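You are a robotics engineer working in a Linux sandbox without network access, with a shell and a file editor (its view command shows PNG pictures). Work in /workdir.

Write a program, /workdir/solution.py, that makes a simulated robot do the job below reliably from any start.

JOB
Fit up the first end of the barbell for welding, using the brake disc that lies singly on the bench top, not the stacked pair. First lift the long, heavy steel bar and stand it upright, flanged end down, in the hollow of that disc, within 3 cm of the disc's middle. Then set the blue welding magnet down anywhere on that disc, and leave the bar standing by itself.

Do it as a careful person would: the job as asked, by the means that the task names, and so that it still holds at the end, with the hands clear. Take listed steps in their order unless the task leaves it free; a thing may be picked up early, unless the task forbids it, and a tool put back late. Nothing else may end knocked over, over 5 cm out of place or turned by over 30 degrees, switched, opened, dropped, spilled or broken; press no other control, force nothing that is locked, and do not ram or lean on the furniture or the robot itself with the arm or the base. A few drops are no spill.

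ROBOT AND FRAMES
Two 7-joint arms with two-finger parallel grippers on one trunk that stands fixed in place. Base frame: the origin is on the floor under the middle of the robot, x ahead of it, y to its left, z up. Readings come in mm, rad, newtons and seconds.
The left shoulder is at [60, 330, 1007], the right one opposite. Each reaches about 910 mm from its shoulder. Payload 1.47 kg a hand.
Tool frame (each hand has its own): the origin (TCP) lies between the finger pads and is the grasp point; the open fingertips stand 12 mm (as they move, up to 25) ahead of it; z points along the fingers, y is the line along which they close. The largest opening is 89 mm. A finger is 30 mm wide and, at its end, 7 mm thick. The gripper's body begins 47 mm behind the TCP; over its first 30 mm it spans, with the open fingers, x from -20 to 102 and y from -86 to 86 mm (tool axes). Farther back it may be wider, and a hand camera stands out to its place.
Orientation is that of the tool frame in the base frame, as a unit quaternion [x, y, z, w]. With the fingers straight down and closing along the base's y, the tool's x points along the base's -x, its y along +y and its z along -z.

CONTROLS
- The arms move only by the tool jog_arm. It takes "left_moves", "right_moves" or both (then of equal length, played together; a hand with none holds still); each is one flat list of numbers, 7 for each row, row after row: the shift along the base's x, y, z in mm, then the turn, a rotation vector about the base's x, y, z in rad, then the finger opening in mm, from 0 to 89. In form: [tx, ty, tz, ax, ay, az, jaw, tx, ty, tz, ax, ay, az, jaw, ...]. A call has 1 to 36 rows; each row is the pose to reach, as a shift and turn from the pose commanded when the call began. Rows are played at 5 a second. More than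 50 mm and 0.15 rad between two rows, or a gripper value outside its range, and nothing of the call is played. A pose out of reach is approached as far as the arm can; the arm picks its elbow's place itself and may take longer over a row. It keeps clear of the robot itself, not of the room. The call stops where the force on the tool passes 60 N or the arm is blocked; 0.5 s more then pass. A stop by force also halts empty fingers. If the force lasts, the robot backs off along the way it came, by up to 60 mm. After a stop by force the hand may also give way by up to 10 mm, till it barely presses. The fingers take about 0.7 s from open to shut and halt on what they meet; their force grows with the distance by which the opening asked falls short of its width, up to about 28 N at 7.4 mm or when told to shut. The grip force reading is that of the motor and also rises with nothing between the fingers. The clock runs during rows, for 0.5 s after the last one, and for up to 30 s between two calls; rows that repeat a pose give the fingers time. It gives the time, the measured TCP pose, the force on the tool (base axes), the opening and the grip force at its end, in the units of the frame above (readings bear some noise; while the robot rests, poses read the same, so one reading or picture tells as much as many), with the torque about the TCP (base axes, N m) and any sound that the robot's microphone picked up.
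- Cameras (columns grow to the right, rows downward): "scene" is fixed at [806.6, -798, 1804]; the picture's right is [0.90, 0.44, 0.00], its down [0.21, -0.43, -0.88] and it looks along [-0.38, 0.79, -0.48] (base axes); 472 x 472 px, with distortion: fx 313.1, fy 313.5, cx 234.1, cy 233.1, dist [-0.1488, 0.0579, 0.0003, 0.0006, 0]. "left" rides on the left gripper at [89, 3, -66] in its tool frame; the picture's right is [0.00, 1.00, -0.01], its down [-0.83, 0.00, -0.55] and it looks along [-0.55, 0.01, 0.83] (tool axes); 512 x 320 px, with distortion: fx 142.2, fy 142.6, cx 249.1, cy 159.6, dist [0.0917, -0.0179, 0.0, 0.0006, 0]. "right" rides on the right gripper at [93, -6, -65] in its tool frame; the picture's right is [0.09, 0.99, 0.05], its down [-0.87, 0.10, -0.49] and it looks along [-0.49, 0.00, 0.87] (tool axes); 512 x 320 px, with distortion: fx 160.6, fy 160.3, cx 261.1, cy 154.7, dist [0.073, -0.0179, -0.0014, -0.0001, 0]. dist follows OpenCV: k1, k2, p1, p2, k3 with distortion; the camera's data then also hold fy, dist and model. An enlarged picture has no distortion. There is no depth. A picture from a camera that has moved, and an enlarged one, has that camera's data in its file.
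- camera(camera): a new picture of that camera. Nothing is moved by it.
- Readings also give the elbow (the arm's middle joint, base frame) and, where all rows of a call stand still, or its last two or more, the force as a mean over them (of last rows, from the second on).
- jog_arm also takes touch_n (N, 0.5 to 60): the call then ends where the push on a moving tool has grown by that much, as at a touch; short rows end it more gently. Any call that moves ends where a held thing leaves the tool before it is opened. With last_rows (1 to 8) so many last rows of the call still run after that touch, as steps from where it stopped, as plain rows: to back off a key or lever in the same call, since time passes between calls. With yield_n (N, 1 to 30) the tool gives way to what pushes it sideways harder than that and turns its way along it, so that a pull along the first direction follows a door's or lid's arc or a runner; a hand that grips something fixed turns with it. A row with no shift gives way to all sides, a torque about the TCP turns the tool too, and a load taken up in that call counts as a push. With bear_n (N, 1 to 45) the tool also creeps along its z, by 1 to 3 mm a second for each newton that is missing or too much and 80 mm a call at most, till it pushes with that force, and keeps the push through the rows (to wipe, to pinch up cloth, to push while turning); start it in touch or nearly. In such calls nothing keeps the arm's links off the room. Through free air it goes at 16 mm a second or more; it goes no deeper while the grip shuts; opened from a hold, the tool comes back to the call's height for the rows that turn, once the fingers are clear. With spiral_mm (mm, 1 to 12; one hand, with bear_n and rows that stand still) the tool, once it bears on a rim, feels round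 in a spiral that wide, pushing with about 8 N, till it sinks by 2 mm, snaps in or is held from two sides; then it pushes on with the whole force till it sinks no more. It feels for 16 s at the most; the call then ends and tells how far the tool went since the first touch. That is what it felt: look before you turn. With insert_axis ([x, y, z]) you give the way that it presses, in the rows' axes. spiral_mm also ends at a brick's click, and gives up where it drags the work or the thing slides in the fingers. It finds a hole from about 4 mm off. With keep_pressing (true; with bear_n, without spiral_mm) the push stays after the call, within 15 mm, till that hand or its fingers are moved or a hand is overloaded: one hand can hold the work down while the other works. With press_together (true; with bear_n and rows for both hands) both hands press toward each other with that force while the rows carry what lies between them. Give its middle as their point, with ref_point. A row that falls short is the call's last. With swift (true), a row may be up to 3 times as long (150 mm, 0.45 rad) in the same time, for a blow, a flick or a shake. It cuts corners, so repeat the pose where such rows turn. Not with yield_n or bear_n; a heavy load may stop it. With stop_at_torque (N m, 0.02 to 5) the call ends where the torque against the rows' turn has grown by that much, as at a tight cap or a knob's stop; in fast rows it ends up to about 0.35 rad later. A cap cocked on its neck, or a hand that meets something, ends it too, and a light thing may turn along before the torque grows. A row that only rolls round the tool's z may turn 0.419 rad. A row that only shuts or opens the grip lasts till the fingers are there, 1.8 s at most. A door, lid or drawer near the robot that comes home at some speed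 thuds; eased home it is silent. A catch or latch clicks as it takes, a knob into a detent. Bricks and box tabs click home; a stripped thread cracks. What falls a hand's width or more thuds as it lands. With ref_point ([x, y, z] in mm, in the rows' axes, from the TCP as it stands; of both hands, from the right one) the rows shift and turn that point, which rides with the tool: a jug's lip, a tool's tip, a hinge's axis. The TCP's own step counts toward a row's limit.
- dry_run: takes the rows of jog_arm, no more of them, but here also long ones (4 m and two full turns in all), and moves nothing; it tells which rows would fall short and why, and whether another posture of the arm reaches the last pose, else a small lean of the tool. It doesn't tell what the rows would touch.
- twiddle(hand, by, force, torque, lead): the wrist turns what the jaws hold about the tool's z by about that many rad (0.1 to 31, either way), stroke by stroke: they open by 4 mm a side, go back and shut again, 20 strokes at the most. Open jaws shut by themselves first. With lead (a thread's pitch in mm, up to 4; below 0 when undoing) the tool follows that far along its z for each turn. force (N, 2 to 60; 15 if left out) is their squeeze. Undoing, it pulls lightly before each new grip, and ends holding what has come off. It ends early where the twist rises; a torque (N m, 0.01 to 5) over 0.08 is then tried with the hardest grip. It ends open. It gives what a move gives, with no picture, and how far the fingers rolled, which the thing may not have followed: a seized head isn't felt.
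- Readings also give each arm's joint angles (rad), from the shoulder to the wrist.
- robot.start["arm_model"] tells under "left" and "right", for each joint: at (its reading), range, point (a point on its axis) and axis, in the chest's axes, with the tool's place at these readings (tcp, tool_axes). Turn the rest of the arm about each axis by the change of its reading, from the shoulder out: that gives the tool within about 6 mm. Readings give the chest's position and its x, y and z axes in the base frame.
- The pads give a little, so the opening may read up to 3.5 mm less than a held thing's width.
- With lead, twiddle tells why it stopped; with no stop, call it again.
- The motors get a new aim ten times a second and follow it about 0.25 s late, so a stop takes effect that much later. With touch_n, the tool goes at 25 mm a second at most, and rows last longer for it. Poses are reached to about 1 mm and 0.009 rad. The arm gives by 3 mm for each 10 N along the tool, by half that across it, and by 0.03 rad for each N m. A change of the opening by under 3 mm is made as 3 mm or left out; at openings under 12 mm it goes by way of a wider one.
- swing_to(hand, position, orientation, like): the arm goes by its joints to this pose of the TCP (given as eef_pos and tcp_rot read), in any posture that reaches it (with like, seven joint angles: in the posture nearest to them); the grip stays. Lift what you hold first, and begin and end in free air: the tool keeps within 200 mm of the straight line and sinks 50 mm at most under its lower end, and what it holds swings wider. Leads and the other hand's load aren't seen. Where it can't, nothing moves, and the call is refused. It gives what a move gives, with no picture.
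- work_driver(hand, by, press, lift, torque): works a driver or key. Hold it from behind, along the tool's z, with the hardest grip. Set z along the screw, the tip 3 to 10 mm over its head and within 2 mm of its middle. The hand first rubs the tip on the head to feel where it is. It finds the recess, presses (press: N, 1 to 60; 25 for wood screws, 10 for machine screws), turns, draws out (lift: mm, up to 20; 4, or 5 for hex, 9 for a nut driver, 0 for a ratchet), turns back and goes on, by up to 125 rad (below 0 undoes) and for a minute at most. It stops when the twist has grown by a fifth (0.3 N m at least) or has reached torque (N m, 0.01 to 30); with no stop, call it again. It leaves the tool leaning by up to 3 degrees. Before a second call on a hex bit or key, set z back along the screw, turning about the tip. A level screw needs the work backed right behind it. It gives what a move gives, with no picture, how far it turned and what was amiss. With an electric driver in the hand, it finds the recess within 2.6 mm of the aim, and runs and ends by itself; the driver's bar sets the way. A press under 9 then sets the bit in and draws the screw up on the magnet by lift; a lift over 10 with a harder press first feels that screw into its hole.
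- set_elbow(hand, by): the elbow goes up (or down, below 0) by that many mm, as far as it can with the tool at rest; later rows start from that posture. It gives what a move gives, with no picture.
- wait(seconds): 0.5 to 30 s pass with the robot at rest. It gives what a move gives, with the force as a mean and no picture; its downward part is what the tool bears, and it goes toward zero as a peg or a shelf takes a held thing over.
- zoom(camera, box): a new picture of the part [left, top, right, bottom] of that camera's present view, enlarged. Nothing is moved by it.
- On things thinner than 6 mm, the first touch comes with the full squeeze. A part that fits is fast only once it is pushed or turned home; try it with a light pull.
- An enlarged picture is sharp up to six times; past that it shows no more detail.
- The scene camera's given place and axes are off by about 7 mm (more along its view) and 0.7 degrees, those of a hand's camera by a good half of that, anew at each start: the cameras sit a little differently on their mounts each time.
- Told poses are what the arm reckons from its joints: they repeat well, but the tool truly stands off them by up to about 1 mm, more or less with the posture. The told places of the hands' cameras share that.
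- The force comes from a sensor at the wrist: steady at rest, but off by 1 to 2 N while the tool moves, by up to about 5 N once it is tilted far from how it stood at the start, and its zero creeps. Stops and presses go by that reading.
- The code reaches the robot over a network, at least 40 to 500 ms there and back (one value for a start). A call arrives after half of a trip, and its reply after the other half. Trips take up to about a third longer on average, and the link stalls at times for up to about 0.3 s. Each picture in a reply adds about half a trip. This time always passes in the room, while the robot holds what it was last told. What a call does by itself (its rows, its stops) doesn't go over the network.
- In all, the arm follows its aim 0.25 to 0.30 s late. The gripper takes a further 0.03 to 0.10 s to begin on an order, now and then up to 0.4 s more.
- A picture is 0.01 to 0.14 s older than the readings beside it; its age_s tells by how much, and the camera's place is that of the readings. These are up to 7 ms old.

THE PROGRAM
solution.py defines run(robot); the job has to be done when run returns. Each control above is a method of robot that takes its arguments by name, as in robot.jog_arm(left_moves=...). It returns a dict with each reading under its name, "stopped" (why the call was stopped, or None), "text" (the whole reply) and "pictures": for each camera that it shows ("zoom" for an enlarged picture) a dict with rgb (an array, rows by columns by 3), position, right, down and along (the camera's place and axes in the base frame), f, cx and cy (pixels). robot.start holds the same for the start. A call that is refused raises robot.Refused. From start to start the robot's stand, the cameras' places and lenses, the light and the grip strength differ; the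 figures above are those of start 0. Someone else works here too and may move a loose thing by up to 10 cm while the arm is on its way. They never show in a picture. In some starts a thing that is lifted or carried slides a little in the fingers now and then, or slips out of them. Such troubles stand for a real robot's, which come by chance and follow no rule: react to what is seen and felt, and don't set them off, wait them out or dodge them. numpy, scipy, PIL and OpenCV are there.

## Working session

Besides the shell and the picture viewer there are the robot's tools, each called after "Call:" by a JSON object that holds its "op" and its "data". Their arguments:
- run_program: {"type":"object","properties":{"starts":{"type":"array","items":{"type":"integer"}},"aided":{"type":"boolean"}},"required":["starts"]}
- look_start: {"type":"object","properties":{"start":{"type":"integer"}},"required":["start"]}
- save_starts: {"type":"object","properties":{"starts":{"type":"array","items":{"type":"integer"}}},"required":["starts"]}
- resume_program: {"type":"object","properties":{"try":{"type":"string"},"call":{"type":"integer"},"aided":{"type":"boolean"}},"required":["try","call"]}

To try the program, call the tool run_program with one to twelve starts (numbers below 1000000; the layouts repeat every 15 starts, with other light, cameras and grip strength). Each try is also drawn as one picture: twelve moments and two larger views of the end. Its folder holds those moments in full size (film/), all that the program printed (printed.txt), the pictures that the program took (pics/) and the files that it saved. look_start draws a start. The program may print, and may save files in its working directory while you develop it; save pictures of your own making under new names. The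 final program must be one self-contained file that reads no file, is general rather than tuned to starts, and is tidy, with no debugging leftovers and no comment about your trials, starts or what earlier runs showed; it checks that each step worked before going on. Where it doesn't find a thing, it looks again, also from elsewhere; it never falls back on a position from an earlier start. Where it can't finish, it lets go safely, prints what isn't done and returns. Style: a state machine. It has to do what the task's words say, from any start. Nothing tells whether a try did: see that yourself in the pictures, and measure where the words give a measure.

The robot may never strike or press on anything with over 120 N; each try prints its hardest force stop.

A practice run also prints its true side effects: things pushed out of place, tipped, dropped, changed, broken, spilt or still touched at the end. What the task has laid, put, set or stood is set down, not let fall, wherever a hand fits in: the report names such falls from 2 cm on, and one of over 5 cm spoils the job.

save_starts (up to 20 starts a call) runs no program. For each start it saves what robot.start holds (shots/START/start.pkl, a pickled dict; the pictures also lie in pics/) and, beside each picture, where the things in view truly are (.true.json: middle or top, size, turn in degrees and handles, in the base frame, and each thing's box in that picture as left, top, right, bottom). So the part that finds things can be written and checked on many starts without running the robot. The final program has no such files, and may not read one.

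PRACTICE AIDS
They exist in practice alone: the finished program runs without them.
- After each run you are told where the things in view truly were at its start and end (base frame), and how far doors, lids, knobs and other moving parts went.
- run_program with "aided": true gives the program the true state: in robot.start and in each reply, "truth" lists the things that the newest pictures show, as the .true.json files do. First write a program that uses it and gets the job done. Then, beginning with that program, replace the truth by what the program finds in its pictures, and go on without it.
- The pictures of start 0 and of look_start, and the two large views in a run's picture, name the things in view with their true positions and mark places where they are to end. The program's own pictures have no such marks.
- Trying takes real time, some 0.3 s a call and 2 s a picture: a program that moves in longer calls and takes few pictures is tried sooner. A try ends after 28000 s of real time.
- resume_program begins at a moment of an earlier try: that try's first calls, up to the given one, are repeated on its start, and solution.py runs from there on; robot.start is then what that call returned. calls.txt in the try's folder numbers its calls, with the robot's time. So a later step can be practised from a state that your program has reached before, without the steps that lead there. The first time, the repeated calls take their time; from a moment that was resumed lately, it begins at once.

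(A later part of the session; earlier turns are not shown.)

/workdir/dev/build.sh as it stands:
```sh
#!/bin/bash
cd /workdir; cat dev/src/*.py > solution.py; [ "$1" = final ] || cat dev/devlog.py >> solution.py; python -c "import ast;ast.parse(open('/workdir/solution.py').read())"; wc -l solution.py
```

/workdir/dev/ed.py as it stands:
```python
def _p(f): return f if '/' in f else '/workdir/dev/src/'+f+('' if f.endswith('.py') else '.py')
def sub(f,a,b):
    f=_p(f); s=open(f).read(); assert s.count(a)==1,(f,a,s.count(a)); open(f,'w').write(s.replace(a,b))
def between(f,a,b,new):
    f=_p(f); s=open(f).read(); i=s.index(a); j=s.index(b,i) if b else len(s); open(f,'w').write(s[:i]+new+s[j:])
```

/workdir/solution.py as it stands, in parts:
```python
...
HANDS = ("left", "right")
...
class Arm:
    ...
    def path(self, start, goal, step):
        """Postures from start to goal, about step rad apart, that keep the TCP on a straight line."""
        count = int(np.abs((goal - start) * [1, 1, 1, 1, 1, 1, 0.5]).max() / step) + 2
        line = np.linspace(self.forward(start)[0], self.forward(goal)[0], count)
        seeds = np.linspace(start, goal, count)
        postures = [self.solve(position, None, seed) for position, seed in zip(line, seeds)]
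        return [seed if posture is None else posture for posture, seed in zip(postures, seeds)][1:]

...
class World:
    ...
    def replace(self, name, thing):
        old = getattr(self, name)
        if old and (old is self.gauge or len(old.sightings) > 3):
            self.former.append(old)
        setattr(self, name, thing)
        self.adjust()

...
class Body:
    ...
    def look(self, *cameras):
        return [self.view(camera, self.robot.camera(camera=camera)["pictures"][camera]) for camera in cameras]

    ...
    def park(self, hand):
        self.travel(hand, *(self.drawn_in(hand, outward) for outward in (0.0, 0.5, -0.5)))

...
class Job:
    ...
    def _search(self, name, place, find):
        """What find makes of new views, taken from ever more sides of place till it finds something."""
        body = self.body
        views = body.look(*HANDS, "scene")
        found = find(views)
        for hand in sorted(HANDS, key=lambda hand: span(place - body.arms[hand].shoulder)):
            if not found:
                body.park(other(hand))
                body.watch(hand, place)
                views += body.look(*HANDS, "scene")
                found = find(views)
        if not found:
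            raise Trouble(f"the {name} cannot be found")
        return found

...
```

View /workdir/runs/054_start456/film.png

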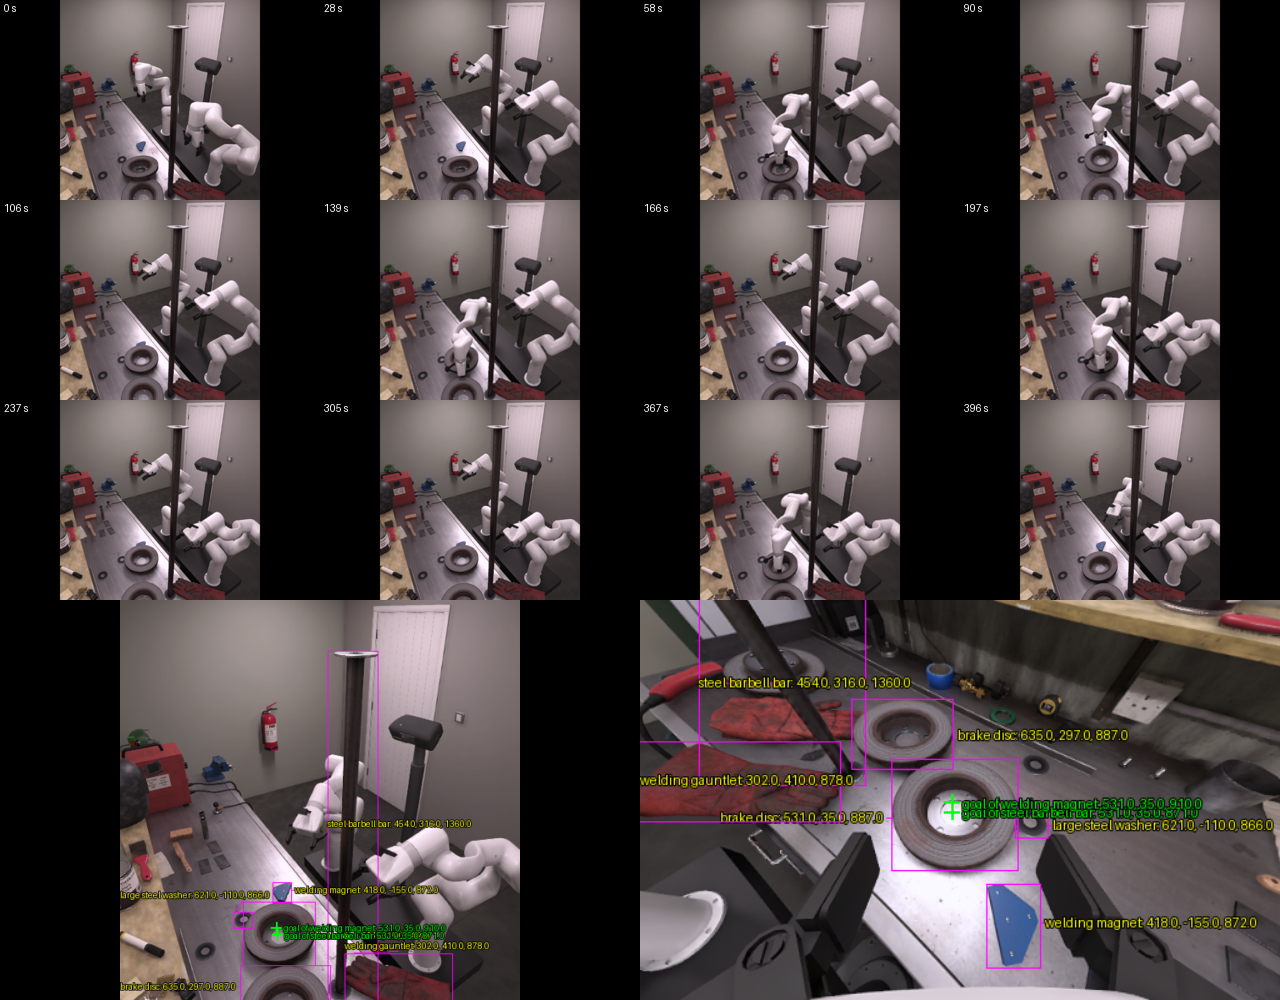

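```bash
cd /workdir && cp solution.py dev/sol_final_054.py && cp -r dev/src dev/src_v6 && python - <<'EOF'
import sys; sys.path.insert(0,'dev')
from ed import *
sub('60_job','''                views += body.look(*HANDS, "scene")
                found = find(views)
''','''                views += body.look(*HANDS, "scene")
                body.park(hand)
                found = find(views)
''')
EOF
awk '/finally: print/{p=1;next} p' runs/038_start171/solution.py; echo ------; awk '/finally: print/{p=1;next} p' runs/037_start66/solution.py; cp runs/038_start171/solution.py solution.py
```

```text
KEY={(679, -799, 1963): 6, (678, 707, 2104): 21, (808, -750, 1961): 36, (390, -894, 1871): 51, (821, -629, 2083): 66, (835, 572, 2147): 156, (801, 753, 2000): 171}
def run(robot):
    spy=_Spy(robot); job=Job(spy); spy.job=job; w=job.world; b=job.body
    s=KEY[tuple(round(float(x)) for x in robot.start['pictures']['scene']['position'])]
    spy.state='survey'; job.survey(); c=np.array(spy.T['brake disc']['centre']); c2=np.array(spy.T['disc2']['centre']); u=heading(bearing(c2-c))
    try:
        if s==6: v=np.cross(u,UP); job._shove(w.disc.place+20*v,35,18*v)
        else:
            job._slide_disc(w.disc.place-78*u,3); job._slide_disc(c-{156:18,171:0,21:10}[s]*u,3)
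    except Trouble as e: print(e)
    b.look('left','right','scene'); print(np.array(spy.T['brake disc']['centre'])-c,spy.T['brake disc']['tilt'],np.array(spy.T['disc2']['centre'])-c2)
------

KEY={(679, -799, 1963): 6, (678, 707, 2104): 21, (808, -750, 1961): 36, (390, -894, 1871): 51, (821, -629, 2083): 66}
def run(robot):
    spy=_Spy(robot); job=Job(spy); spy.job=job; w=job.world; b=job.body
    s=KEY[tuple(round(float(x)) for x in robot.start['pictures']['scene']['position'])]
    spy.state='survey'; job.survey(); c=np.array(spy.T['brake disc']['centre']); c2=np.array(spy.T['disc2']['centre']); u=heading(bearing(c2-c))
    d1,d2={6:(19,46),21:(2,68),36:(None,68),51:(30,None),66:(12,None)}[s]
    if d2 is None: job._shove(w.disc.place-26*u,35,-d1*u)
    else:
        job.free_disc(); job._shove((w.disc.place+c2)/2,-20,d2*u)
        if d1 is not None: job._slide_disc(c-d1*u,3)
    b.look('left','right','scene'); print(np.array(spy.T['brake disc']['centre'])-c,spy.T['brake disc']['tilt'],np.array(spy.T['disc2']['centre'])-c2)
```

Call:
{"op": "run_program", "data": {"starts": [171,21], "aided": true}}

```text
start 171: the program ran to its end; ended at 190 s after 87 calls; force stops 0; side effects: disc was pushed out of place; picture: runs/055_start171/film.png
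truly, at the start (base frame, mm): steel barbell bar middle [454.0, 316.0, 1360.0], turned -104.0 degrees; rusty disc hub top [542.0, 67.0, 893.0], turned -100.0 degrees; welding magnet middle [418.0, -155.0, 872.0], turned -89.0 degrees; brake disc middle [540.0, 62.0, 908.0], turned -88.0 degrees; welding gauntlet middle [302.0, 410.0, 878.0]; welding gauntlet middle [485.0, 556.0, 878.0]; brake disc middle [616.0, 254.0, 887.0], turned 142.0 degrees
truly, at the end (base frame, mm): steel barbell bar middle [454.0, 316.0, 1360.0], turned -104.0 degrees; rusty disc hub top [539.0, 59.0, 871.0], turned -106.0 degrees; welding magnet middle [418.0, -155.0, 872.0], turned -89.0 degrees; brake disc middle [539.0, 59.0, 887.0], turned -94.0 degrees
truly, parts that move: front hinge leaf turns from 0 (shut) to 180 (open) degrees: -0 at the start, -0 to -0 on the way, -0 at the end; top drawer slides from 0 (shut) to 391 (open) mm: 0 at the start, 0 to 0 on the way, 0 at the end; second drawer slides from 0 (shut) to 391 (open) mm: 0 at the start, 0 to 0 on the way, 0 at the end; back hinge leaf turns from 0 (shut) to 180 (open) degrees: -0 at the start, -0 to -0 on the way, -0 at the end
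[ -1.  -3. -21.] 0 [19. 47.  0.]

start 21: the program ran to its end; ended at 164 s after 88 calls; force stops 0; side effects: disc was pushed out of place; picture: runs/055_start21/film.png
truly, at the start (base frame, mm): steel barbell bar middle [454.0, 316.0, 1360.0], turned -104.0 degrees; rusty disc hub top [544.0, 72.0, 894.0], turned -101.0 degrees; welding magnet middle [418.0, -155.0, 872.0], turned -89.0 degrees; brake disc middle [542.0, 67.0, 909.0], turned -88.0 degrees; welding gauntlet middle [302.0, 410.0, 878.0]; welding gauntlet middle [485.0, 556.0, 878.0]; brake disc middle [616.0, 254.0, 887.0], turned 142.0 degrees
truly, at the end (base frame, mm): steel barbell bar middle [454.0, 316.0, 1360.0], turned -104.0 degrees; rusty disc hub top [544.0, 52.0, 871.0], turned -104.0 degrees; welding magnet middle [418.0, -155.0, 872.0], turned -89.0 degrees; brake disc middle [544.0, 52.0, 887.0], turned -92.0 degrees
truly, parts that move: front hinge leaf turns from 0 (shut) to 180 (open) degrees: -0 at the start, -0 to -0 on the way, -0 at the end; top drawer slides from 0 (shut) to 391 (open) mm: 0 at the start, 0 to 0 on the way, 0 at the end; second drawer slides from 0 (shut) to 391 (open) mm: 0 at the start, 0 to 0 on the way, 0 at the end; back hinge leaf turns from 0 (shut) to 180 (open) degrees: -0 at the start, -0 to -0 on the way, -0 at the end
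[  2. -15. -22.] 0 [17. 42.  0.]
```

Call:
{"op": "run_program", "data": {"starts": [6], "aided": true}}

```text
start 6: the program ran to its end; ended at 75 s after 39 calls; force stops 0; side effects: none; picture: runs/056_start6/film.png
truly, at the start (base frame, mm): steel barbell bar middle [454.0, 316.0, 1360.0], turned -104.0 degrees; rusty disc hub top [545.0, 74.0, 894.0], turned -101.0 degrees; welding magnet middle [418.0, -155.0, 872.0], turned -89.0 degrees; brake disc middle [543.0, 69.0, 909.0], turned -88.0 degrees; welding gauntlet middle [302.0, 410.0, 878.0]; welding gauntlet middle [485.0, 556.0, 878.0]; brake disc middle [616.0, 254.0, 887.0], turned 142.0 degrees
truly, at the end (base frame, mm): steel barbell bar middle [454.0, 316.0, 1360.0], turned -104.0 degrees; rusty disc hub top [545.0, 74.0, 894.0], turned -101.0 degrees; welding magnet middle [418.0, -155.0, 872.0], turned -89.0 degrees; brake disc middle [543.0, 69.0, 909.0], turned -88.0 degrees
truly, parts that move: front hinge leaf turns from 0 (shut) to 180 (open) degrees: -0 at the start, -0 to -0 on the way, -0 at the end; top drawer slides from 0 (shut) to 391 (open) mm: 0 at the start, 0 to 0 on the way, 0 at the end; back hinge leaf turns from 0 (shut) to 180 (open) degrees: -0 at the start, -0 to -0 on the way, -0 at the end; second drawer slides from 0 (shut) to 391 (open) mm: 0 at the start, 0 to 0 on the way, 0 at the end
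[0. 0. 0.] 19 [0. 0. 0.]
```

```bash
cd /workdir && cp runs/037_start66/solution.py solution.py
```

```text
(no output)
```

Call:
{"op": "run_program", "data": {"starts": [66,51], "aided": true}}

```text
start 66: the program ran to its end; ended at 85 s after 35 calls; force stops 0; side effects: disc was pushed out of place; picture: runs/057_start66/film.png
truly, at the start (base frame, mm): steel barbell bar middle [454.0, 316.0, 1360.0], turned -104.0 degrees; rusty disc hub top [544.0, 71.0, 894.0], turned -101.0 degrees; welding magnet middle [418.0, -155.0, 872.0], turned -89.0 degrees; brake disc middle [542.0, 66.0, 909.0], turned -88.0 degrees; welding gauntlet middle [302.0, 410.0, 878.0]; welding gauntlet middle [485.0, 556.0, 878.0]; brake disc middle [616.0, 254.0, 887.0], turned 142.0 degrees
truly, at the end (base frame, mm): steel barbell bar middle [454.0, 316.0, 1360.0], turned -104.0 degrees; rusty disc hub top [538.0, 55.0, 881.0], turned -101.0 degrees; welding magnet middle [418.0, -155.0, 872.0], turned -89.0 degrees; brake disc middle [537.0, 53.0, 896.0], turned -89.0 degrees
truly, parts that move: front hinge leaf turns from 0 (shut) to 180 (open) degrees: -0 at the start, -0 to -0 on the way, -0 at the end; top drawer slides from 0 (shut) to 391 (open) mm: 0 at the start, 0 to 0 on the way, 0 at the end; second drawer slides from 0 (shut) to 391 (open) mm: 0 at the start, 0 to 0 on the way, 0 at the end
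[ -5. -13. -13.] 8 [0. 0. 0.]

start 51: the program ran to its end; ended at 78 s after 38 calls; force stops 0; side effects: disc was pushed out of place; picture: runs/057_start51/film.png
truly, at the start (base frame, mm): steel barbell bar middle [454.0, 316.0, 1360.0], turned -104.0 degrees; rusty disc hub top [544.0, 71.0, 894.0], turned -101.0 degrees; welding magnet middle [418.0, -155.0, 872.0], turned -89.0 degrees; brake disc middle [542.0, 66.0, 909.0], turned -88.0 degrees; welding gauntlet middle [302.0, 410.0, 878.0]; welding gauntlet middle [485.0, 556.0, 878.0]; brake disc middle [615.0, 254.0, 887.0], turned 142.0 degrees
truly, at the end (base frame, mm): steel barbell bar middle [454.0, 316.0, 1360.0], turned -104.0 degrees; rusty disc hub top [529.0, 44.0, 880.0], turned -101.0 degrees; welding magnet middle [418.0, -155.0, 872.0], turned -89.0 degrees; brake disc middle [528.0, 42.0, 896.0], turned -89.0 degrees
truly, parts that move: front hinge leaf turns from 0 (shut) to 180 (open) degrees: -0 at the start, -0 to -0 on the way, -0 at the end; top drawer slides from 0 (shut) to 391 (open) mm: 0 at the start, 0 to 0 on the way, 0 at the end; second drawer slides from 0 (shut) to 391 (open) mm: 0 at the start, 0 to 0 on the way, 0 at the end
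[-14. -24. -13.] 7 [1. 0. 0.]
```

```bash
cd /workdir && bash dev/build.sh final; tail -22 runs/056_start6/log.txt | cut -c1-200
```

```text
1607 solution.py
15 jog_a 30s |r 433 -105 1233 F 0.0 -0.3 0.1 T 0.03 0.01 0.00 w88.7  
16 swing 31s |r 432 -105 1233 q 0.4 -0.3 0.1 1.6 0.1 1.5 1.2  
17 jog_a 33s |r 495 -25 1137 F -0.2 -0.1 -0.1 T 0.01 -0.02 0.00 w88.7  
18 jog_a 36s |r 559 55 1041 F 0.0 0.3 -0.1 T -0.04 0.00 0.00 w88.7  
19 jog_a 38s |r 559 55 1040 F 0.0 0.1 0.3 T -0.01 0.01 0.00 w0.0  
20 jog_a 45s |r 558 55 965 F -0.1 -0.4 0.0 T 0.06 -0.02 0.00 w0.0  
21 jog_a 50s |r 558 56 910 F -0.5 -0.4 1.0 T 0.01 0.01 -0.01 w0.0  stopped in row 25 (right hand): TOUCH
22 jog_a 52s |r 558 55 918 F 0.2 -0.1 0.0 T 0.01 0.02 -0.01 w0.0  
23 wait 53s |r 558 55 918 F 0.1 -0.1 -0.1 T 0.01 0.01 -0.01 w0.0  
24 jog_a 55s |r 572 49 918 F 0.0 0.1 0.3 T -0.02 0.00 0.00 w0.0  stopped in row 9 (right hand): TOUCH
25 jog_a 57s |r 577 48 919 F -1.2 0.0 2.3 T 0.01 0.05 0.02 w0.0  
26 jog_a 58s |r 582 46 919 F -1.5 0.3 2.6 T 0.03 0.02 0.03 w0.0  
27 jog_a 60s |r 587 44 919 F -2.5 -0.1 4.3 T 0.10 0.09 0.06 w0.0  
28 jog_a 60s |r 582 45 918 F 0.8 -1.3 1.2 T 0.02 0.02 -0.01 w0.0  
29 jog_a 63s |r 580 46 1010 F 0.0 0.0 0.0 T 0.01 0.00 0.01 w0.0  
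30 jog_a 64s |r 611 -16 1060 F -0.2 0.2 -0.1 T -0.02 -0.02 0.01 w0.0  
31 jog_a 66s |r 611 -17 1060 F -0.2 -0.5 -0.1 T 0.07 -0.02 0.02 w88.7  
32 jog_a 68s |r 536 -95 1151 F 0.2 0.0 0.3 T 0.01 0.04 0.01 w88.7  
33 jog_a 70s |r 463 -174 1241 F 0.4 -0.1 0.1 T 0.02 0.05 0.02 w88.7  
34 jog_a 72s |r 388 -252 1335 F -0.2 -0.3 0.4 T 0.03 0.01 0.04 w88.7  
35 jog_a 73s |r 314 -330 1425 F 0.5 -1.2 0.7 T 0.09 0.12 0.19 w88.7  
36 swing 75s |r 314 -330 1425 q -0.0 -1.1 0.0 2.0 0.0 1.1 0.0  
```

Call:
{"op": "run_program", "data": {"starts": [456], "aided": true}}

```text
start 456: the program ran to its end; ended at 568 s after 287 calls; force stops 0; side effects: disc was pushed out of place; picture: runs/058_start456/film.png
truly, at the start (base frame, mm): steel barbell bar middle [454.0, 316.0, 1360.0], turned -104.0 degrees; rusty disc hub top [542.0, 68.0, 893.0], turned -100.0 degrees; welding magnet middle [418.0, -155.0, 872.0], turned -89.0 degrees; brake disc middle [541.0, 63.0, 908.0], turned -88.0 degrees; welding gauntlet middle [302.0, 410.0, 878.0]; welding gauntlet middle [485.0, 556.0, 878.0]; brake disc middle [616.0, 254.0, 887.0], turned 142.0 degrees
truly, at the end (base frame, mm): steel barbell bar middle [533.0, 37.0, 1367.0], turned -127.0 degrees; rusty disc hub top [532.0, 36.0, 871.0], turned -101.0 degrees; welding magnet middle [468.0, -45.0, 916.0], turned -70.0 degrees; brake disc middle [532.0, 36.0, 887.0], turned -89.0 degrees
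truly, parts that move: front hinge leaf turns from 0 (shut) to 180 (open) degrees: -0 at the start, -0 to -0 on the way, -0 at the end; top drawer slides from 0 (shut) to 391 (open) mm: 0 at the start, 0 to 0 on the way, 0 at the end; second drawer slides from 0 (shut) to 391 (open) mm: 0 at the start, 0 to 0 on the way, 0 at the end; back hinge leaf turns from 0 (shut) to 180 (open) degrees: -0 at the start, -0 to -0 on the way, -0 at the end
The disc lay propped on another one: both have been shifted, so that it lies level.
Done: the bar stands 1 mm from the disc's middle, the magnet lies on the disc.
```

```bash
cd /workdir && python -m pyflakes solution.py 2>&1 | head; grep -nE "truth|open\(|pickle|start ?[0-9]|layout|TODO|debug" solution.py; awk 'length>120' solution.py | wc -l; grep -n "print(" solution.py; tail -5 solution.py
```

```text
python3.13: No module named pyflakes
0
1030:            print(f"Stopped, as {trouble}. Not done: {'; '.join(self.undone) or 'the last check'}.")
1043:            print(f"The hands stay where they are, as {trouble}.")
1174:        print("The disc lay propped on another one: both have been shifted, so that it lies level.")
1231:                print(f"The {lower} hand cannot reach: the {upper} one bears the bar alone, over its rated payload.")
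1602:        print(f"Done: the bar stands {miss:.0f} mm from the disc's middle, the magnet lies on the disc.")
        return State.DONE


def run(robot):
    Job(robot).run()
```

Call:
{"op": "run_program", "data": {"starts": [460,461,462,463,464,465,466,467]}}

```text
start 460: the program ran to its end; ended at 227 s after 128 calls; force stops 0; side effects: none; picture: runs/059_start460/film.png
truly, at the start (base frame, mm): steel barbell bar middle [560.0, 187.0, 1239.0], turned -95.0 degrees; rusty disc hub top [586.0, -52.0, 793.0], turned -107.0 degrees; welding magnet middle [451.0, -244.0, 794.0], turned -95.0 degrees; brake disc middle [586.0, -52.0, 808.0], turned -95.0 degrees
truly, at the end (base frame, mm): steel barbell bar middle [587.0, -52.0, 1245.0], turned -116.0 degrees; rusty disc hub top [586.0, -52.0, 793.0], turned -107.0 degrees; welding magnet middle [504.0, -100.0, 835.0], turned -93.0 degrees; brake disc middle [586.0, -52.0, 808.0], turned -95.0 degrees
truly, parts that move: front hinge leaf turns from 0 (shut) to 180 (open) degrees: -0 at the start, -0 to -0 on the way, -0 at the end; thumb screw turns from 0 (shut) to 720 (open) degrees: 0 at the start, 0 to 0 on the way, 0 at the end; back hinge leaf turns from 0 (shut) to 180 (open) degrees: -0 at the start, -0 to -0 on the way, -0 at the end; top drawer slides from 0 (shut) to 355 (open) mm: 0 at the start, 0 to 0 on the way, 0 at the end; second drawer slides from 0 (shut) to 355 (open) mm: 0 at the start, 0 to 0 on the way, 0 at the end
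Done: the bar stands 1 mm from the disc's middle, the magnet lies on the disc.

start 461: the program ran to its end; ended at 185 s after 134 calls; force stops 0; side effects: none; picture: runs/059_start461/film.png
truly, at the start (base frame, mm): steel barbell bar middle [509.0, 364.0, 1323.0], turned -90.0 degrees; rusty disc hub top [564.0, 105.0, 849.0], turned -102.0 degrees; welding magnet middle [438.0, -118.0, 850.0], turned -90.0 degrees; brake disc middle [564.0, 105.0, 864.0], turned -90.0 degrees
truly, at the end (base frame, mm): steel barbell bar middle [565.0, 105.0, 1329.0], turned -116.0 degrees; rusty disc hub top [564.0, 105.0, 849.0], turned -102.0 degrees; welding magnet middle [502.0, 22.0, 893.0], turned -70.0 degrees; brake disc middle [564.0, 105.0, 864.0], turned -90.0 degrees
truly, parts that move: front hinge leaf turns from 0 (shut) to 180 (open) degrees: -0 at the start, -0 to -0 on the way, -0 at the end; top drawer slides from 0 (shut) to 390 (open) mm: 0 at the start, 0 to 0 on the way, 0 at the end; thumb screw turns from 0 (shut) to 720 (open) degrees: 0 at the start, 0 to 0 on the way, 0 at the end; back hinge leaf turns from 0 (shut) to 180 (open) degrees: -0 at the start, -0 to -0 on the way, -0 at the end
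Done: the bar stands 1 mm from the disc's middle, the magnet lies on the disc.

start 462: the program ran to its end; ended at 280 s after 155 calls; force stops 0; side effects: none; picture: runs/059_start462/film.png
truly, at the start (base frame, mm): steel barbell bar middle [585.0, 540.0, 1516.0], turned -84.0 degrees; rusty disc hub top [669.0, 276.0, 972.0], turned -96.0 degrees; welding magnet middle [560.0, 30.0, 972.0], turned -84.0 degrees; brake disc middle [669.0, 276.0, 989.0], turned -84.0 degrees
truly, at the end (base frame, mm): steel barbell bar middle [668.0, 276.0, 1524.0], turned -107.0 degrees; rusty disc hub top [669.0, 276.0, 972.0], turned -96.0 degrees; welding magnet middle [618.0, 192.0, 1022.0], turned -88.0 degrees; brake disc middle [669.0, 276.0, 989.0], turned -84.0 degrees
truly, parts that move: front hinge leaf turns from 0 (shut) to 180 (open) degrees: -0 at the start, -0 to -0 on the way, -0 at the end; back hinge leaf turns from 0 (shut) to 180 (open) degrees: -0 at the start, -0 to -0 on the way, -0 at the end; top drawer slides from 0 (shut) to 408 (open) mm: 0 at the start, 0 to 0 on the way, 0 at the end
The right hand cannot reach: the left one bears the bar alone, over its rated payload.
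Done: the bar stands 2 mm from the disc's middle, the magnet lies on the disc.

start 463: the program ran to its end; ended at 223 s after 161 calls; force stops 0; side effects: none; picture: runs/059_start463/film.png
truly, at the start (base frame, mm): steel barbell bar middle [473.0, 220.0, 1213.0], turned -92.0 degrees; rusty disc hub top [513.0, -14.0, 778.0], turned -104.0 degrees; welding magnet middle [390.0, -210.0, 779.0], turned -92.0 degrees; brake disc middle [513.0, -14.0, 792.0], turned -92.0 degrees
truly, at the end (base frame, mm): steel barbell bar middle [512.0, -13.0, 1219.0], turned -116.0 degrees; rusty disc hub top [513.0, -14.0, 778.0], turned -104.0 degrees; welding magnet middle [448.0, -86.0, 819.0], turned -76.0 degrees; brake disc middle [513.0, -14.0, 792.0], turned -92.0 degrees
truly, parts that move: thumb screw turns from 0 (shut) to 720 (open) degrees: 0 at the start, 0 to 0 on the way, 0 at the end; front hinge leaf turns from 0 (shut) to 180 (open) degrees: -0 at the start, -0 to -0 on the way, -0 at the end; back hinge leaf turns from 0 (shut) to 180 (open) degrees: -0 at the start, -0 to -0 on the way, -0 at the end; top drawer slides from 0 (shut) to 350 (open) mm: 0 at the start, 0 to 0 on the way, 0 at the end; second drawer slides from 0 (shut) to 350 (open) mm: 0 at the start, 0 to 0 on the way, 0 at the end
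Done: the bar stands 3 mm from the disc's middle, the magnet lies on the disc.

start 464: the program ran to its end; ended at 223 s after 152 calls; force stops 0; side effects: none; picture: runs/059_start464/film.png
truly, at the start (base frame, mm): steel barbell bar middle [250.0, 739.0, 1566.0], turned -39.0 degrees; rusty disc hub top [495.0, 615.0, 1006.0], turned -51.0 degrees; welding magnet middle [593.0, 366.0, 1006.0], turned -39.0 degrees; brake disc middle [495.0, 615.0, 1024.0], turned -39.0 degrees
truly, at the end (base frame, mm): steel barbell bar middle [496.0, 613.0, 1573.0], turned -65.0 degrees; rusty disc hub top [495.0, 615.0, 1006.0], turned -51.0 degrees; welding magnet middle [518.0, 518.0, 1057.0], turned -42.0 degrees; brake disc middle [495.0, 615.0, 1024.0], turned -39.0 degrees
truly, parts that move: thumb screw turns from 0 (shut) to 720 (open) degrees: 0 at the start, 0 to 0 on the way, 0 at the end; front hinge leaf turns from 0 (shut) to 180 (open) degrees: -0 at the start, -0 to -0 on the way, -0 at the end; back hinge leaf turns from 0 (shut) to 180 (open) degrees: -0 at the start, -0 to -0 on the way, -0 at the end; top drawer slides from 0 (shut) to 405 (open) mm: 0 at the start, 0 to 0 on the way, 0 at the end
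The right hand cannot reach: the left one bears the bar alone, over its rated payload.
Done: the bar stands 3 mm from the disc's middle, the magnet lies on the disc.

start 465: the program ran to its end; ended at 219 s after 115 calls; force stops 0; side effects: none; picture: runs/059_start465/film.png
truly, at the start (base frame, mm): steel barbell bar middle [550.0, 232.0, 1329.0], turned -84.0 degrees; rusty disc hub top [625.0, 3.0, 854.0], turned -96.0 degrees; welding magnet middle [531.0, -211.0, 855.0], turned -84.0 degrees; brake disc middle [625.0, 3.0, 870.0], turned -84.0 degrees; welding gauntlet middle [456.0, 399.0, 861.0]
truly, at the end (base frame, mm): steel barbell bar middle [624.0, 3.0, 1335.0], turned -106.0 degrees; rusty disc hub top [625.0, 3.0, 854.0], turned -96.0 degrees; welding magnet middle [579.0, -71.0, 898.0], turned -87.0 degrees; brake disc middle [625.0, 3.0, 870.0], turned -84.0 degrees
truly, parts that move: front hinge leaf turns from 0 (shut) to 180 (open) degrees: -0 at the start, -0 to -0 on the way, -0 at the end; thumb screw turns from 0 (shut) to 720 (open) degrees: 0 at the start, 0 to 0 on the way, 0 at the end; back hinge leaf turns from 0 (shut) to 180 (open) degrees: -0 at the start, -0 to -0 on the way, -0 at the end; top drawer slides from 0 (shut) to 355 (open) mm: 45.6 at the start, 45.6 to 45.6 on the way, 45.6 at the end
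Done: the bar stands 0 mm from the disc's middle, the magnet lies on the disc.

start 466: the program ran to its end; ended at 204 s after 140 calls; force stops 0; side effects: none; picture: runs/059_start466/film.png
truly, at the start (base frame, mm): steel barbell bar middle [475.0, 323.0, 1395.0], turned -94.0 degrees; rusty disc hub top [513.0, 53.0, 899.0], turned -106.0 degrees; welding magnet middle [366.0, -167.0, 900.0], turned -94.0 degrees; brake disc middle [513.0, 53.0, 916.0], turned -94.0 degrees; welding gauntlet middle [446.0, 559.0, 908.0]; steel practice plate middle [526.0, -488.0, 895.0], turned -109.0 degrees; spare wire spool middle [661.0, 319.0, 945.0], turned -125.0 degrees
truly, at the end (base frame, mm): steel barbell bar middle [512.0, 53.0, 1402.0], turned -119.0 degrees; rusty disc hub top [513.0, 53.0, 899.0], turned -106.0 degrees; welding magnet middle [443.0, -28.0, 946.0], turned -74.0 degrees; brake disc middle [513.0, 53.0, 916.0], turned -94.0 degrees
truly, parts that move: front hinge leaf turns from 0 (shut) to 180 (open) degrees: -0 at the start, -0 to -0 on the way, -0 at the end; thumb screw turns from 0 (shut) to 720 (open) degrees: 0 at the start, 0 to 0 on the way, 0 at the end; back hinge leaf turns from 0 (shut) to 180 (open) degrees: -0 at the start, -0 to -0 on the way, -0 at the end; top drawer slides from 0 (shut) to 401 (open) mm: 0 at the start, 0 to 0 on the way, 0 at the end
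Done: the bar stands 0 mm from the disc's middle, the magnet lies on the disc.

start 467: the program ran to its end; ended at 201 s after 132 calls; force stops 0; side effects: none; picture: runs/059_start467/film.png
truly, at the start (base frame, mm): steel barbell bar middle [514.0, 194.0, 1398.0], turned -96.0 degrees; rusty disc hub top [538.0, -45.0, 900.0], turned -108.0 degrees; welding magnet middle [402.0, -234.0, 900.0], turned -96.0 degrees; brake disc middle [538.0, -45.0, 916.0], turned -96.0 degrees; lid middle [583.0, -376.0, 1101.0], turned 132.0 degrees; welding gauntlet middle [442.0, 354.0, 907.0]; motor oil bottle middle [583.0, -376.0, 1001.0], turned 132.0 degrees; welding gauntlet middle [518.0, 462.0, 906.0]; lid middle [729.0, -291.0, 1131.0], turned -115.0 degrees; steel practice plate middle [524.0, -559.0, 896.0], turned -93.0 degrees
truly, at the end (base frame, mm): steel barbell bar middle [538.0, -46.0, 1404.0], turned -117.0 degrees; rusty disc hub top [538.0, -45.0, 900.0], turned -108.0 degrees; welding magnet middle [501.0, -123.0, 945.0], turned -82.0 degrees; brake disc middle [538.0, -45.0, 916.0], turned -96.0 degrees; lid middle [583.0, -376.0, 1101.0], turned 132.0 degrees
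truly, parts that move: front hinge leaf turns from 0 (shut) to 180 (open) degrees: -0 at the start, -0 to -0 on the way, -0 at the end; thumb screw turns from 0 (shut) to 720 (open) degrees: 0 at the start, 0 to 0 on the way, 0 at the end; back hinge leaf turns from 0 (shut) to 180 (open) degrees: -0 at the start, -0 to -0 on the way, -0 at the end; top drawer slides from 0 (shut) to 354 (open) mm: 0 at the start, 0 to 0 on the way, 0 at the end
Done: the bar stands 0 mm from the disc's middle, the magnet lies on the disc.
```

Call:
{"op": "run_program", "data": {"starts": [468,469,470,471,472,473,474]}}

```text
start 468: the program ran to its end; ended at 260 s after 140 calls; force stops 0; side effects: none; picture: runs/060_start468/film.png
truly, at the start (base frame, mm): steel barbell bar middle [552.0, 300.0, 1387.0], turned -92.0 degrees; rusty disc hub top [593.0, 62.0, 890.0], turned -104.0 degrees; welding magnet middle [469.0, -136.0, 890.0], turned -92.0 degrees; brake disc middle [593.0, 62.0, 906.0], turned -92.0 degrees; welding gauntlet middle [520.0, 508.0, 897.0]
truly, at the end (base frame, mm): steel barbell bar middle [594.0, 65.0, 1394.0], turned -103.0 degrees; rusty disc hub top [593.0, 62.0, 890.0], turned -104.0 degrees; welding magnet middle [562.0, -17.0, 935.0], turned -78.0 degrees; brake disc middle [593.0, 62.0, 906.0], turned -92.0 degrees
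truly, parts that move: front hinge leaf turns from 0 (shut) to 180 (open) degrees: -0 at the start, -0 to -0 on the way, -0 at the end; thumb screw turns from 0 (shut) to 720 (open) degrees: 0 at the start, 0 to 0 on the way, 0 at the end; back hinge leaf turns from 0 (shut) to 180 (open) degrees: -0 at the start, -0 to -0 on the way, -0 at the end; top drawer slides from 0 (shut) to 355 (open) mm: 0 at the start, 0 to 0 on the way, 0 at the end
Done: the bar stands 3 mm from the disc's middle, the magnet lies on the disc.

start 469: the program ran to its end; ended at 186 s after 135 calls; force stops 0; side effects: none; picture: runs/060_start469/film.png
truly, at the start (base frame, mm): steel barbell bar middle [529.0, 316.0, 1332.0], turned -87.0 degrees; rusty disc hub top [587.0, 85.0, 852.0], turned -99.0 degrees; welding magnet middle [481.0, -120.0, 853.0], turned -87.0 degrees; brake disc middle [587.0, 85.0, 868.0], turned -87.0 degrees; welding gauntlet middle [481.0, 519.0, 859.0]; lid middle [739.0, 354.0, 1050.0], turned 17.0 degrees
truly, at the end (base frame, mm): steel barbell bar middle [587.0, 85.0, 1338.0], turned -102.0 degrees; rusty disc hub top [587.0, 85.0, 852.0], turned -99.0 degrees; welding magnet middle [534.0, 9.0, 896.0], turned -68.0 degrees; brake disc middle [587.0, 85.0, 868.0], turned -87.0 degrees
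truly, parts that move: front hinge leaf turns from 0 (shut) to 180 (open) degrees: -0 at the start, -0 to -0 on the way, -0 at the end; thumb screw turns from 0 (shut) to 720 (open) degrees: 0 at the start, 0 to 0 on the way, 0 at the end; back hinge leaf turns from 0 (shut) to 180 (open) degrees: -0 at the start, -0 to -0 on the way, -0 at the end; top drawer slides from 0 (shut) to 351 (open) mm: 0 at the start, 0 to 0 on the way, 0 at the end; second drawer slides from 0 (shut) to 351 (open) mm: 0 at the start, 0 to 0 on the way, 0 at the end
Done: the bar stands 1 mm from the disc's middle, the magnet lies on the disc.

start 470: the program ran to its end; ended at 176 s after 124 calls; force stops 0; side effects: none; picture: runs/060_start470/film.png
truly, at the start (base frame, mm): steel barbell bar middle [580.0, 164.0, 1520.0], turned -90.0 degrees; rusty disc hub top [636.0, -103.0, 975.0], turned -102.0 degrees; welding magnet middle [505.0, -334.0, 976.0], turned -90.0 degrees; brake disc middle [636.0, -103.0, 993.0], turned -90.0 degrees; welding gauntlet middle [534.0, 398.0, 983.0]; welding gauntlet middle [586.0, 550.0, 983.0]; lid middle [725.0, -421.0, 1100.0], turned 64.0 degrees; spanner middle [455.0, 309.0, 823.0], turned 6.0 degrees; spanner middle [455.0, 368.0, 823.0], turned 3.0 degrees; cross screwdriver middle [466.0, 225.0, 835.0], turned -2.0 degrees; top drawer middle [469.0, 182.0, 843.0], slid to 62.6 (shut 0.0, open 403.0); flat screwdriver middle [466.0, 161.0, 837.0], turned 3.0 degrees
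truly, at the end (base frame, mm): steel barbell bar middle [638.0, -105.0, 1528.0], turned -114.0 degrees; rusty disc hub top [636.0, -103.0, 975.0], turned -102.0 degrees; welding magnet middle [576.0, -184.0, 1025.0], turned -93.0 degrees; brake disc middle [636.0, -103.0, 993.0], turned -90.0 degrees
truly, parts that move: top drawer slides from 0 (shut) to 403 (open) mm: 62.6 at the start, 62.6 to 62.6 on the way, 62.6 at the end; front hinge leaf turns from 0 (shut) to 180 (open) degrees: -0 at the start, -0 to -0 on the way, -0 at the end; back hinge leaf turns from 0 (shut) to 180 (open) degrees: -0 at the start, -0 to -0 on the way, -0 at the end; thumb screw turns from 0 (shut) to 720 (open) degrees: 0 at the start, 0 to 0 on the way, 0 at the end
Done: the bar stands 2 mm from the disc's middle, the magnet lies on the disc.

start 471: the program ran to its end; ended at 399 s after 236 calls; force stops 0; side effects: disc was pushed out of place; picture: runs/060_start471/film.png
truly, at the start (base frame, mm): steel barbell bar middle [454.0, 316.0, 1360.0], turned -104.0 degrees; rusty disc hub top [544.0, 71.0, 894.0], turned -101.0 degrees; welding magnet middle [418.0, -155.0, 872.0], turned -89.0 degrees; brake disc middle [542.0, 66.0, 909.0], turned -88.0 degrees; welding gauntlet middle [302.0, 410.0, 878.0]; welding gauntlet middle [485.0, 556.0, 878.0]; brake disc middle [616.0, 254.0, 887.0], turned 142.0 degrees
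truly, at the end (base frame, mm): steel barbell bar middle [531.0, 39.0, 1367.0], turned -127.0 degrees; rusty disc hub top [531.0, 39.0, 871.0], turned -106.0 degrees; welding magnet middle [469.0, -42.0, 916.0], turned -70.0 degrees; brake disc middle [531.0, 39.0, 887.0], turned -94.0 degrees
truly, parts that move: front hinge leaf turns from 0 (shut) to 180 (open) degrees: -0 at the start, -0 to -0 on the way, -0 at the end; top drawer slides from 0 (shut) to 391 (open) mm: 0 at the start, 0 to 0 on the way, 0 at the end; second drawer slides from 0 (shut) to 391 (open) mm: 0 at the start, 0 to 0 on the way, 0 at the end; back hinge leaf turns from 0 (shut) to 180 (open) degrees: -0 at the start, -0 to -0 on the way, -0 at the end
The disc lay propped on another one: both have been shifted, so that it lies level.
Done: the bar stands 2 mm from the disc's middle, the magnet lies on the disc.

start 472: the program ran to its end; ended at 190 s after 129 calls; force stops 0; side effects: none; picture: runs/060_start472/film.png
truly, at the start (base frame, mm): steel barbell bar middle [487.0, 297.0, 1215.0], turned -89.0 degrees; rusty disc hub top [540.0, 62.0, 780.0], turned -101.0 degrees; welding magnet middle [427.0, -143.0, 781.0], turned -89.0 degrees; brake disc middle [540.0, 62.0, 794.0], turned -89.0 degrees
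truly, at the end (base frame, mm): steel barbell bar middle [541.0, 63.0, 1221.0], turned -106.0 degrees; rusty disc hub top [540.0, 62.0, 780.0], turned -101.0 degrees; welding magnet middle [484.0, -15.0, 821.0], turned -70.0 degrees; brake disc middle [540.0, 62.0, 794.0], turned -89.0 degrees
truly, parts that move: front hinge leaf turns from 0 (shut) to 180 (open) degrees: -0 at the start, -0 to -0 on the way, -0 at the end; thumb screw turns from 0 (shut) to 720 (open) degrees: 0 at the start, 0 to 0 on the way, 0 at the end; back hinge leaf turns from 0 (shut) to 180 (open) degrees: -0 at the start, -0 to -0 on the way, -0 at the end; top drawer slides from 0 (shut) to 356 (open) mm: 36.5 at the start, 36.5 to 36.5 on the way, 36.5 at the end
Done: the bar stands 4 mm from the disc's middle, the magnet lies on the disc.

start 473: the program ran to its end; ended at 224 s after 128 calls; force stops 0; side effects: none; picture: runs/060_start473/film.png
truly, at the start (base frame, mm): steel barbell bar middle [502.0, 287.0, 1231.0], turned -88.0 degrees; rusty disc hub top [563.0, 47.0, 792.0], turned -100.0 degrees; welding magnet middle [452.0, -167.0, 793.0], turned -88.0 degrees; brake disc middle [563.0, 47.0, 806.0], turned -88.0 degrees
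truly, at the end (base frame, mm): steel barbell bar middle [564.0, 47.0, 1237.0], turned -108.0 degrees; rusty disc hub top [563.0, 47.0, 792.0], turned -100.0 degrees; welding magnet middle [507.0, -34.0, 833.0], turned -68.0 degrees; brake disc middle [563.0, 47.0, 806.0], turned -88.0 degrees
truly, parts that move: front hinge leaf turns from 0 (shut) to 180 (open) degrees: -0 at the start, -0 to -0 on the way, -0 at the end; thumb screw turns from 0 (shut) to 720 (open) degrees: 0 at the start, 0 to 0 on the way, 0 at the end; back hinge leaf turns from 0 (shut) to 180 (open) degrees: -0 at the start, -0 to -0 on the way, -0 at the end; top drawer slides from 0 (shut) to 365 (open) mm: 0 at the start, 0 to 0 on the way, 0 at the end; second drawer slides from 0 (shut) to 365 (open) mm: 44.8 at the start, 44.8 to 44.8 on the way, 44.8 at the end
Done: the bar stands 2 mm from the disc's middle, the magnet lies on the disc.

start 474: the program ran to its end; ended at 219 s after 141 calls; force stops 0; side effects: none; picture: runs/060_start474/film.png
truly, at the start (base frame, mm): steel barbell bar middle [480.0, 276.0, 1435.0], turned -96.0 degrees; rusty disc hub top [503.0, 28.0, 921.0], turned -108.0 degrees; welding magnet middle [360.0, -167.0, 921.0], turned -96.0 degrees; brake disc middle [503.0, 28.0, 937.0], turned -96.0 degrees; oil can middle [607.0, -314.0, 1011.0], turned 175.0 degrees; welding gauntlet middle [463.0, 493.0, 928.0]; steel practice plate middle [482.0, -460.0, 917.0], turned -84.0 degrees; large steel washer middle [562.0, -149.0, 916.0], turned -137.0 degrees; steel practice plate middle [560.0, -522.0, 917.0], turned -101.0 degrees; top drawer middle [438.0, 298.0, 796.0], slid to 0.0 (shut 0.0, open 367.0)
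truly, at the end (base frame, mm): steel barbell bar middle [504.0, 27.0, 1441.0], turned -117.0 degrees; rusty disc hub top [503.0, 28.0, 921.0], turned -108.0 degrees; welding magnet middle [499.0, -63.0, 968.0], turned 143.0 degrees; brake disc middle [503.0, 28.0, 937.0], turned -96.0 degrees
truly, parts that move: top drawer slides from 0 (shut) to 367 (open) mm: 0 at the start, 0 to 0 on the way, 0 at the end; front hinge leaf turns from 0 (shut) to 180 (open) degrees: -0 at the start, -0 to -0 on the way, -0 at the end; thumb screw turns from 0 (shut) to 720 (open) degrees: 0 at the start, 0 to 0 on the way, 0 at the end; back hinge leaf turns from 0 (shut) to 180 (open) degrees: -0 at the start, -0 to -0 on the way, -0 at the end
Done: the bar stands 2 mm from the disc's middle, the magnet lies on the disc.
```

```bash
cd /workdir && python - <<'EOF'
from PIL import Image, ImageDraw
import glob
ds=sorted(glob.glob('runs/059_*')+glob.glob('runs/060_*'))
M=Image.new('RGB',(5*360,3*360))
for i,d in enumerate(ds):
    im=Image.open(d+'/film.png').convert('RGB'); w,h=im.size
    c=im.crop((100,h-400,540,h)).resize((360,327)); ImageDraw.Draw(c).text((4,4),d[-3:],fill='white'); M.paste(c,(i%5*360,i//5*360))
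M.save('dev/a.png')
for d in ds:
    s=''.join({'jog_arm':'j','wait':'w','camera':'c','zoom':'Z','swing_to':'s','dry_run':'D'}.get(l.split()[-1],'?') for l in open(d+'/calls.txt') if l[0].isdigit())
    print(d[-3:],s.replace('s',''))
EOF
cmp solution.py runs/060_start474/solution.py && echo same; cp solution.py dev/sol_final_060.py
```

```text
460 jccjjjjjjcccjjccjjjjccjccjccjwjjjjcccDjjjcccDjjwjwjjjjjjcccccZZjjjjjjcccccZZjjcccjjjcccjjjjjcjcjcjjjwjjccjjjjjjjcccjjjccc
461 jccjjjjjjcccjjjccjjjjccjccjccjwjjjjcccDjjjjcccjDjjwjwjjjjjjcccjwcccccZZjjjjjjcccccZZjjcccjjjcccjjjjjjcjcjcjjjwjjccjjjjjjjcccjjjccc
462 jccjjjjjjcccjjccjjjccjccjccjwjjjjcccDjjjjjjjjjjjcccDjjjjjwjjjjcccjwjcccjwcccccZZjjjjjjjcccjwjcccccZZjjjjcccjjjjcccjjjjjcjcjcjjjwjjccjjjjjjjcccjjjjccc
463 jccjjjjjjcccjjccjjjjccjccjccjwjjjjcccDjwjjjcccDjjwjwjjjjjjcccccZZjjjjjjcccccZZjjcccjjjcccjjjjjcjcjcjjjwjjccjjjjjjcccjjjjjcjcjcjjjwjjccjjjjjjjcccjjjccc
464 jccjjjjjjcccjjjcccjjjccjjccjccjccjwjjjjcccDjjjjjjjjjjjcccDjjjjwjjjjcccjwjcccccZZjjjjjjjcccjjcccccZZjjjjcccjjjcccjjjjjjjcjcjcjjjwjjccjjjjjjjcccjjjccc
465 jccjjjjjjcccjjjccjjjjccjccjccjwjjjjcccjDjjjcccjDjjjwjjjjjjjcccccZZjjcccjjjcccjjjjjjcjcjcjjjwjjccjjjjjjjcccjjjccc
466 jccjjjjjjcccjjccjjjjccjccjccjwjjjjcccjDjjjwjjcccjDjjwjjjjjjjcccjwjcccccZZjjjjjjcccccZZjjcccjjjcccjjjjjcjcjcjjjwjjccjjjjjjjcccjjjccc
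467 jccjjjjjjcccjjccjjjjccjccjccjwjjjjcccDjjjwcccjDjjwjwjjjjjjcccjwcccccZZjjjjjjcccccZZjjcccjjjcccjjjjjcjcjcjjjwjjccjjjjjjjcccjjjccc
468 jccjjjjjjcccjjjccjjjjccjccjccjwjjjjcccjDjjjcccDjwjjwjjwjwjjjjjjcccjwcccccZZjjjjjjcccccZZjjcccjjjcccjjjjjjcjcjcjjjwjjccjjjjjjjcccjjjccc
469 jccjjjjjjcccjjjccjjjjccjccjccjwjjjjcccjDjjjcccDjjwjwjjjjjjcccjwcccccZZjjjjjjcccccZZjjcccjjjcccjjjjjjcjcjcjjjwjjccjjjjjjjcccjjjccc
470 jccjjjjjjcccjjccjjjjjjccjccjccjwjjjjcccjDjjjjcccjDjjjwjwjjjjjjcccjwcccccZZjjcccjjjjcccjjjjjcjcjcjjjwjjccjjjjjjjcccjjjccc
471 jccjjjjjjcccjjjjjjjwjjjjjjjjjjjjjjjjjjjjjjjjjjjccccccjjjjjjjjjwjjjjjjjjjjjjjjjcccjjjjjjjjwjjjjjjjjjjjjjjjjjjjjjcccjjccjjjccjccjccjwjjjjcccDjjwjjjcccDjwjjwjwjjjjjjcccccZZjjjjjjcccccZZjjcccjjjcccjjjjjcjcjcjjjwjjccjjjjjjjcccjjjccc
472 jccjjjjjjcccjjccjjjjccjccjccjwjjjjcccjDjjjwcccDjjwjwjjjjjjcccccZZjjjjjjcccccZZjjcccjjjcccjjjjjcjcjcjjjwjjccjjjjjjjcccjjjccc
473 jccjjjjjjcccjjccjjjjccjccjccjwjjjjcccDjjjjcccDjjwjwjjjjjjcccccZZjjjjjjcccccZZjjcccjjjcccjjjjjcjcjcjjjwjjccjjjjjjjcccjjjccc
474 jccjjjjjjcccjjccjjjccjccjccjwjjjjcccjDjjjjcccjDjwjjwjjwjwjjwjjjjjjjcccjwjcccccZZjjjjjjcccccZZjjcccjjjcccjjjjcjcjcjjjwjjccjjjjjjjjcccjjccc
same
```

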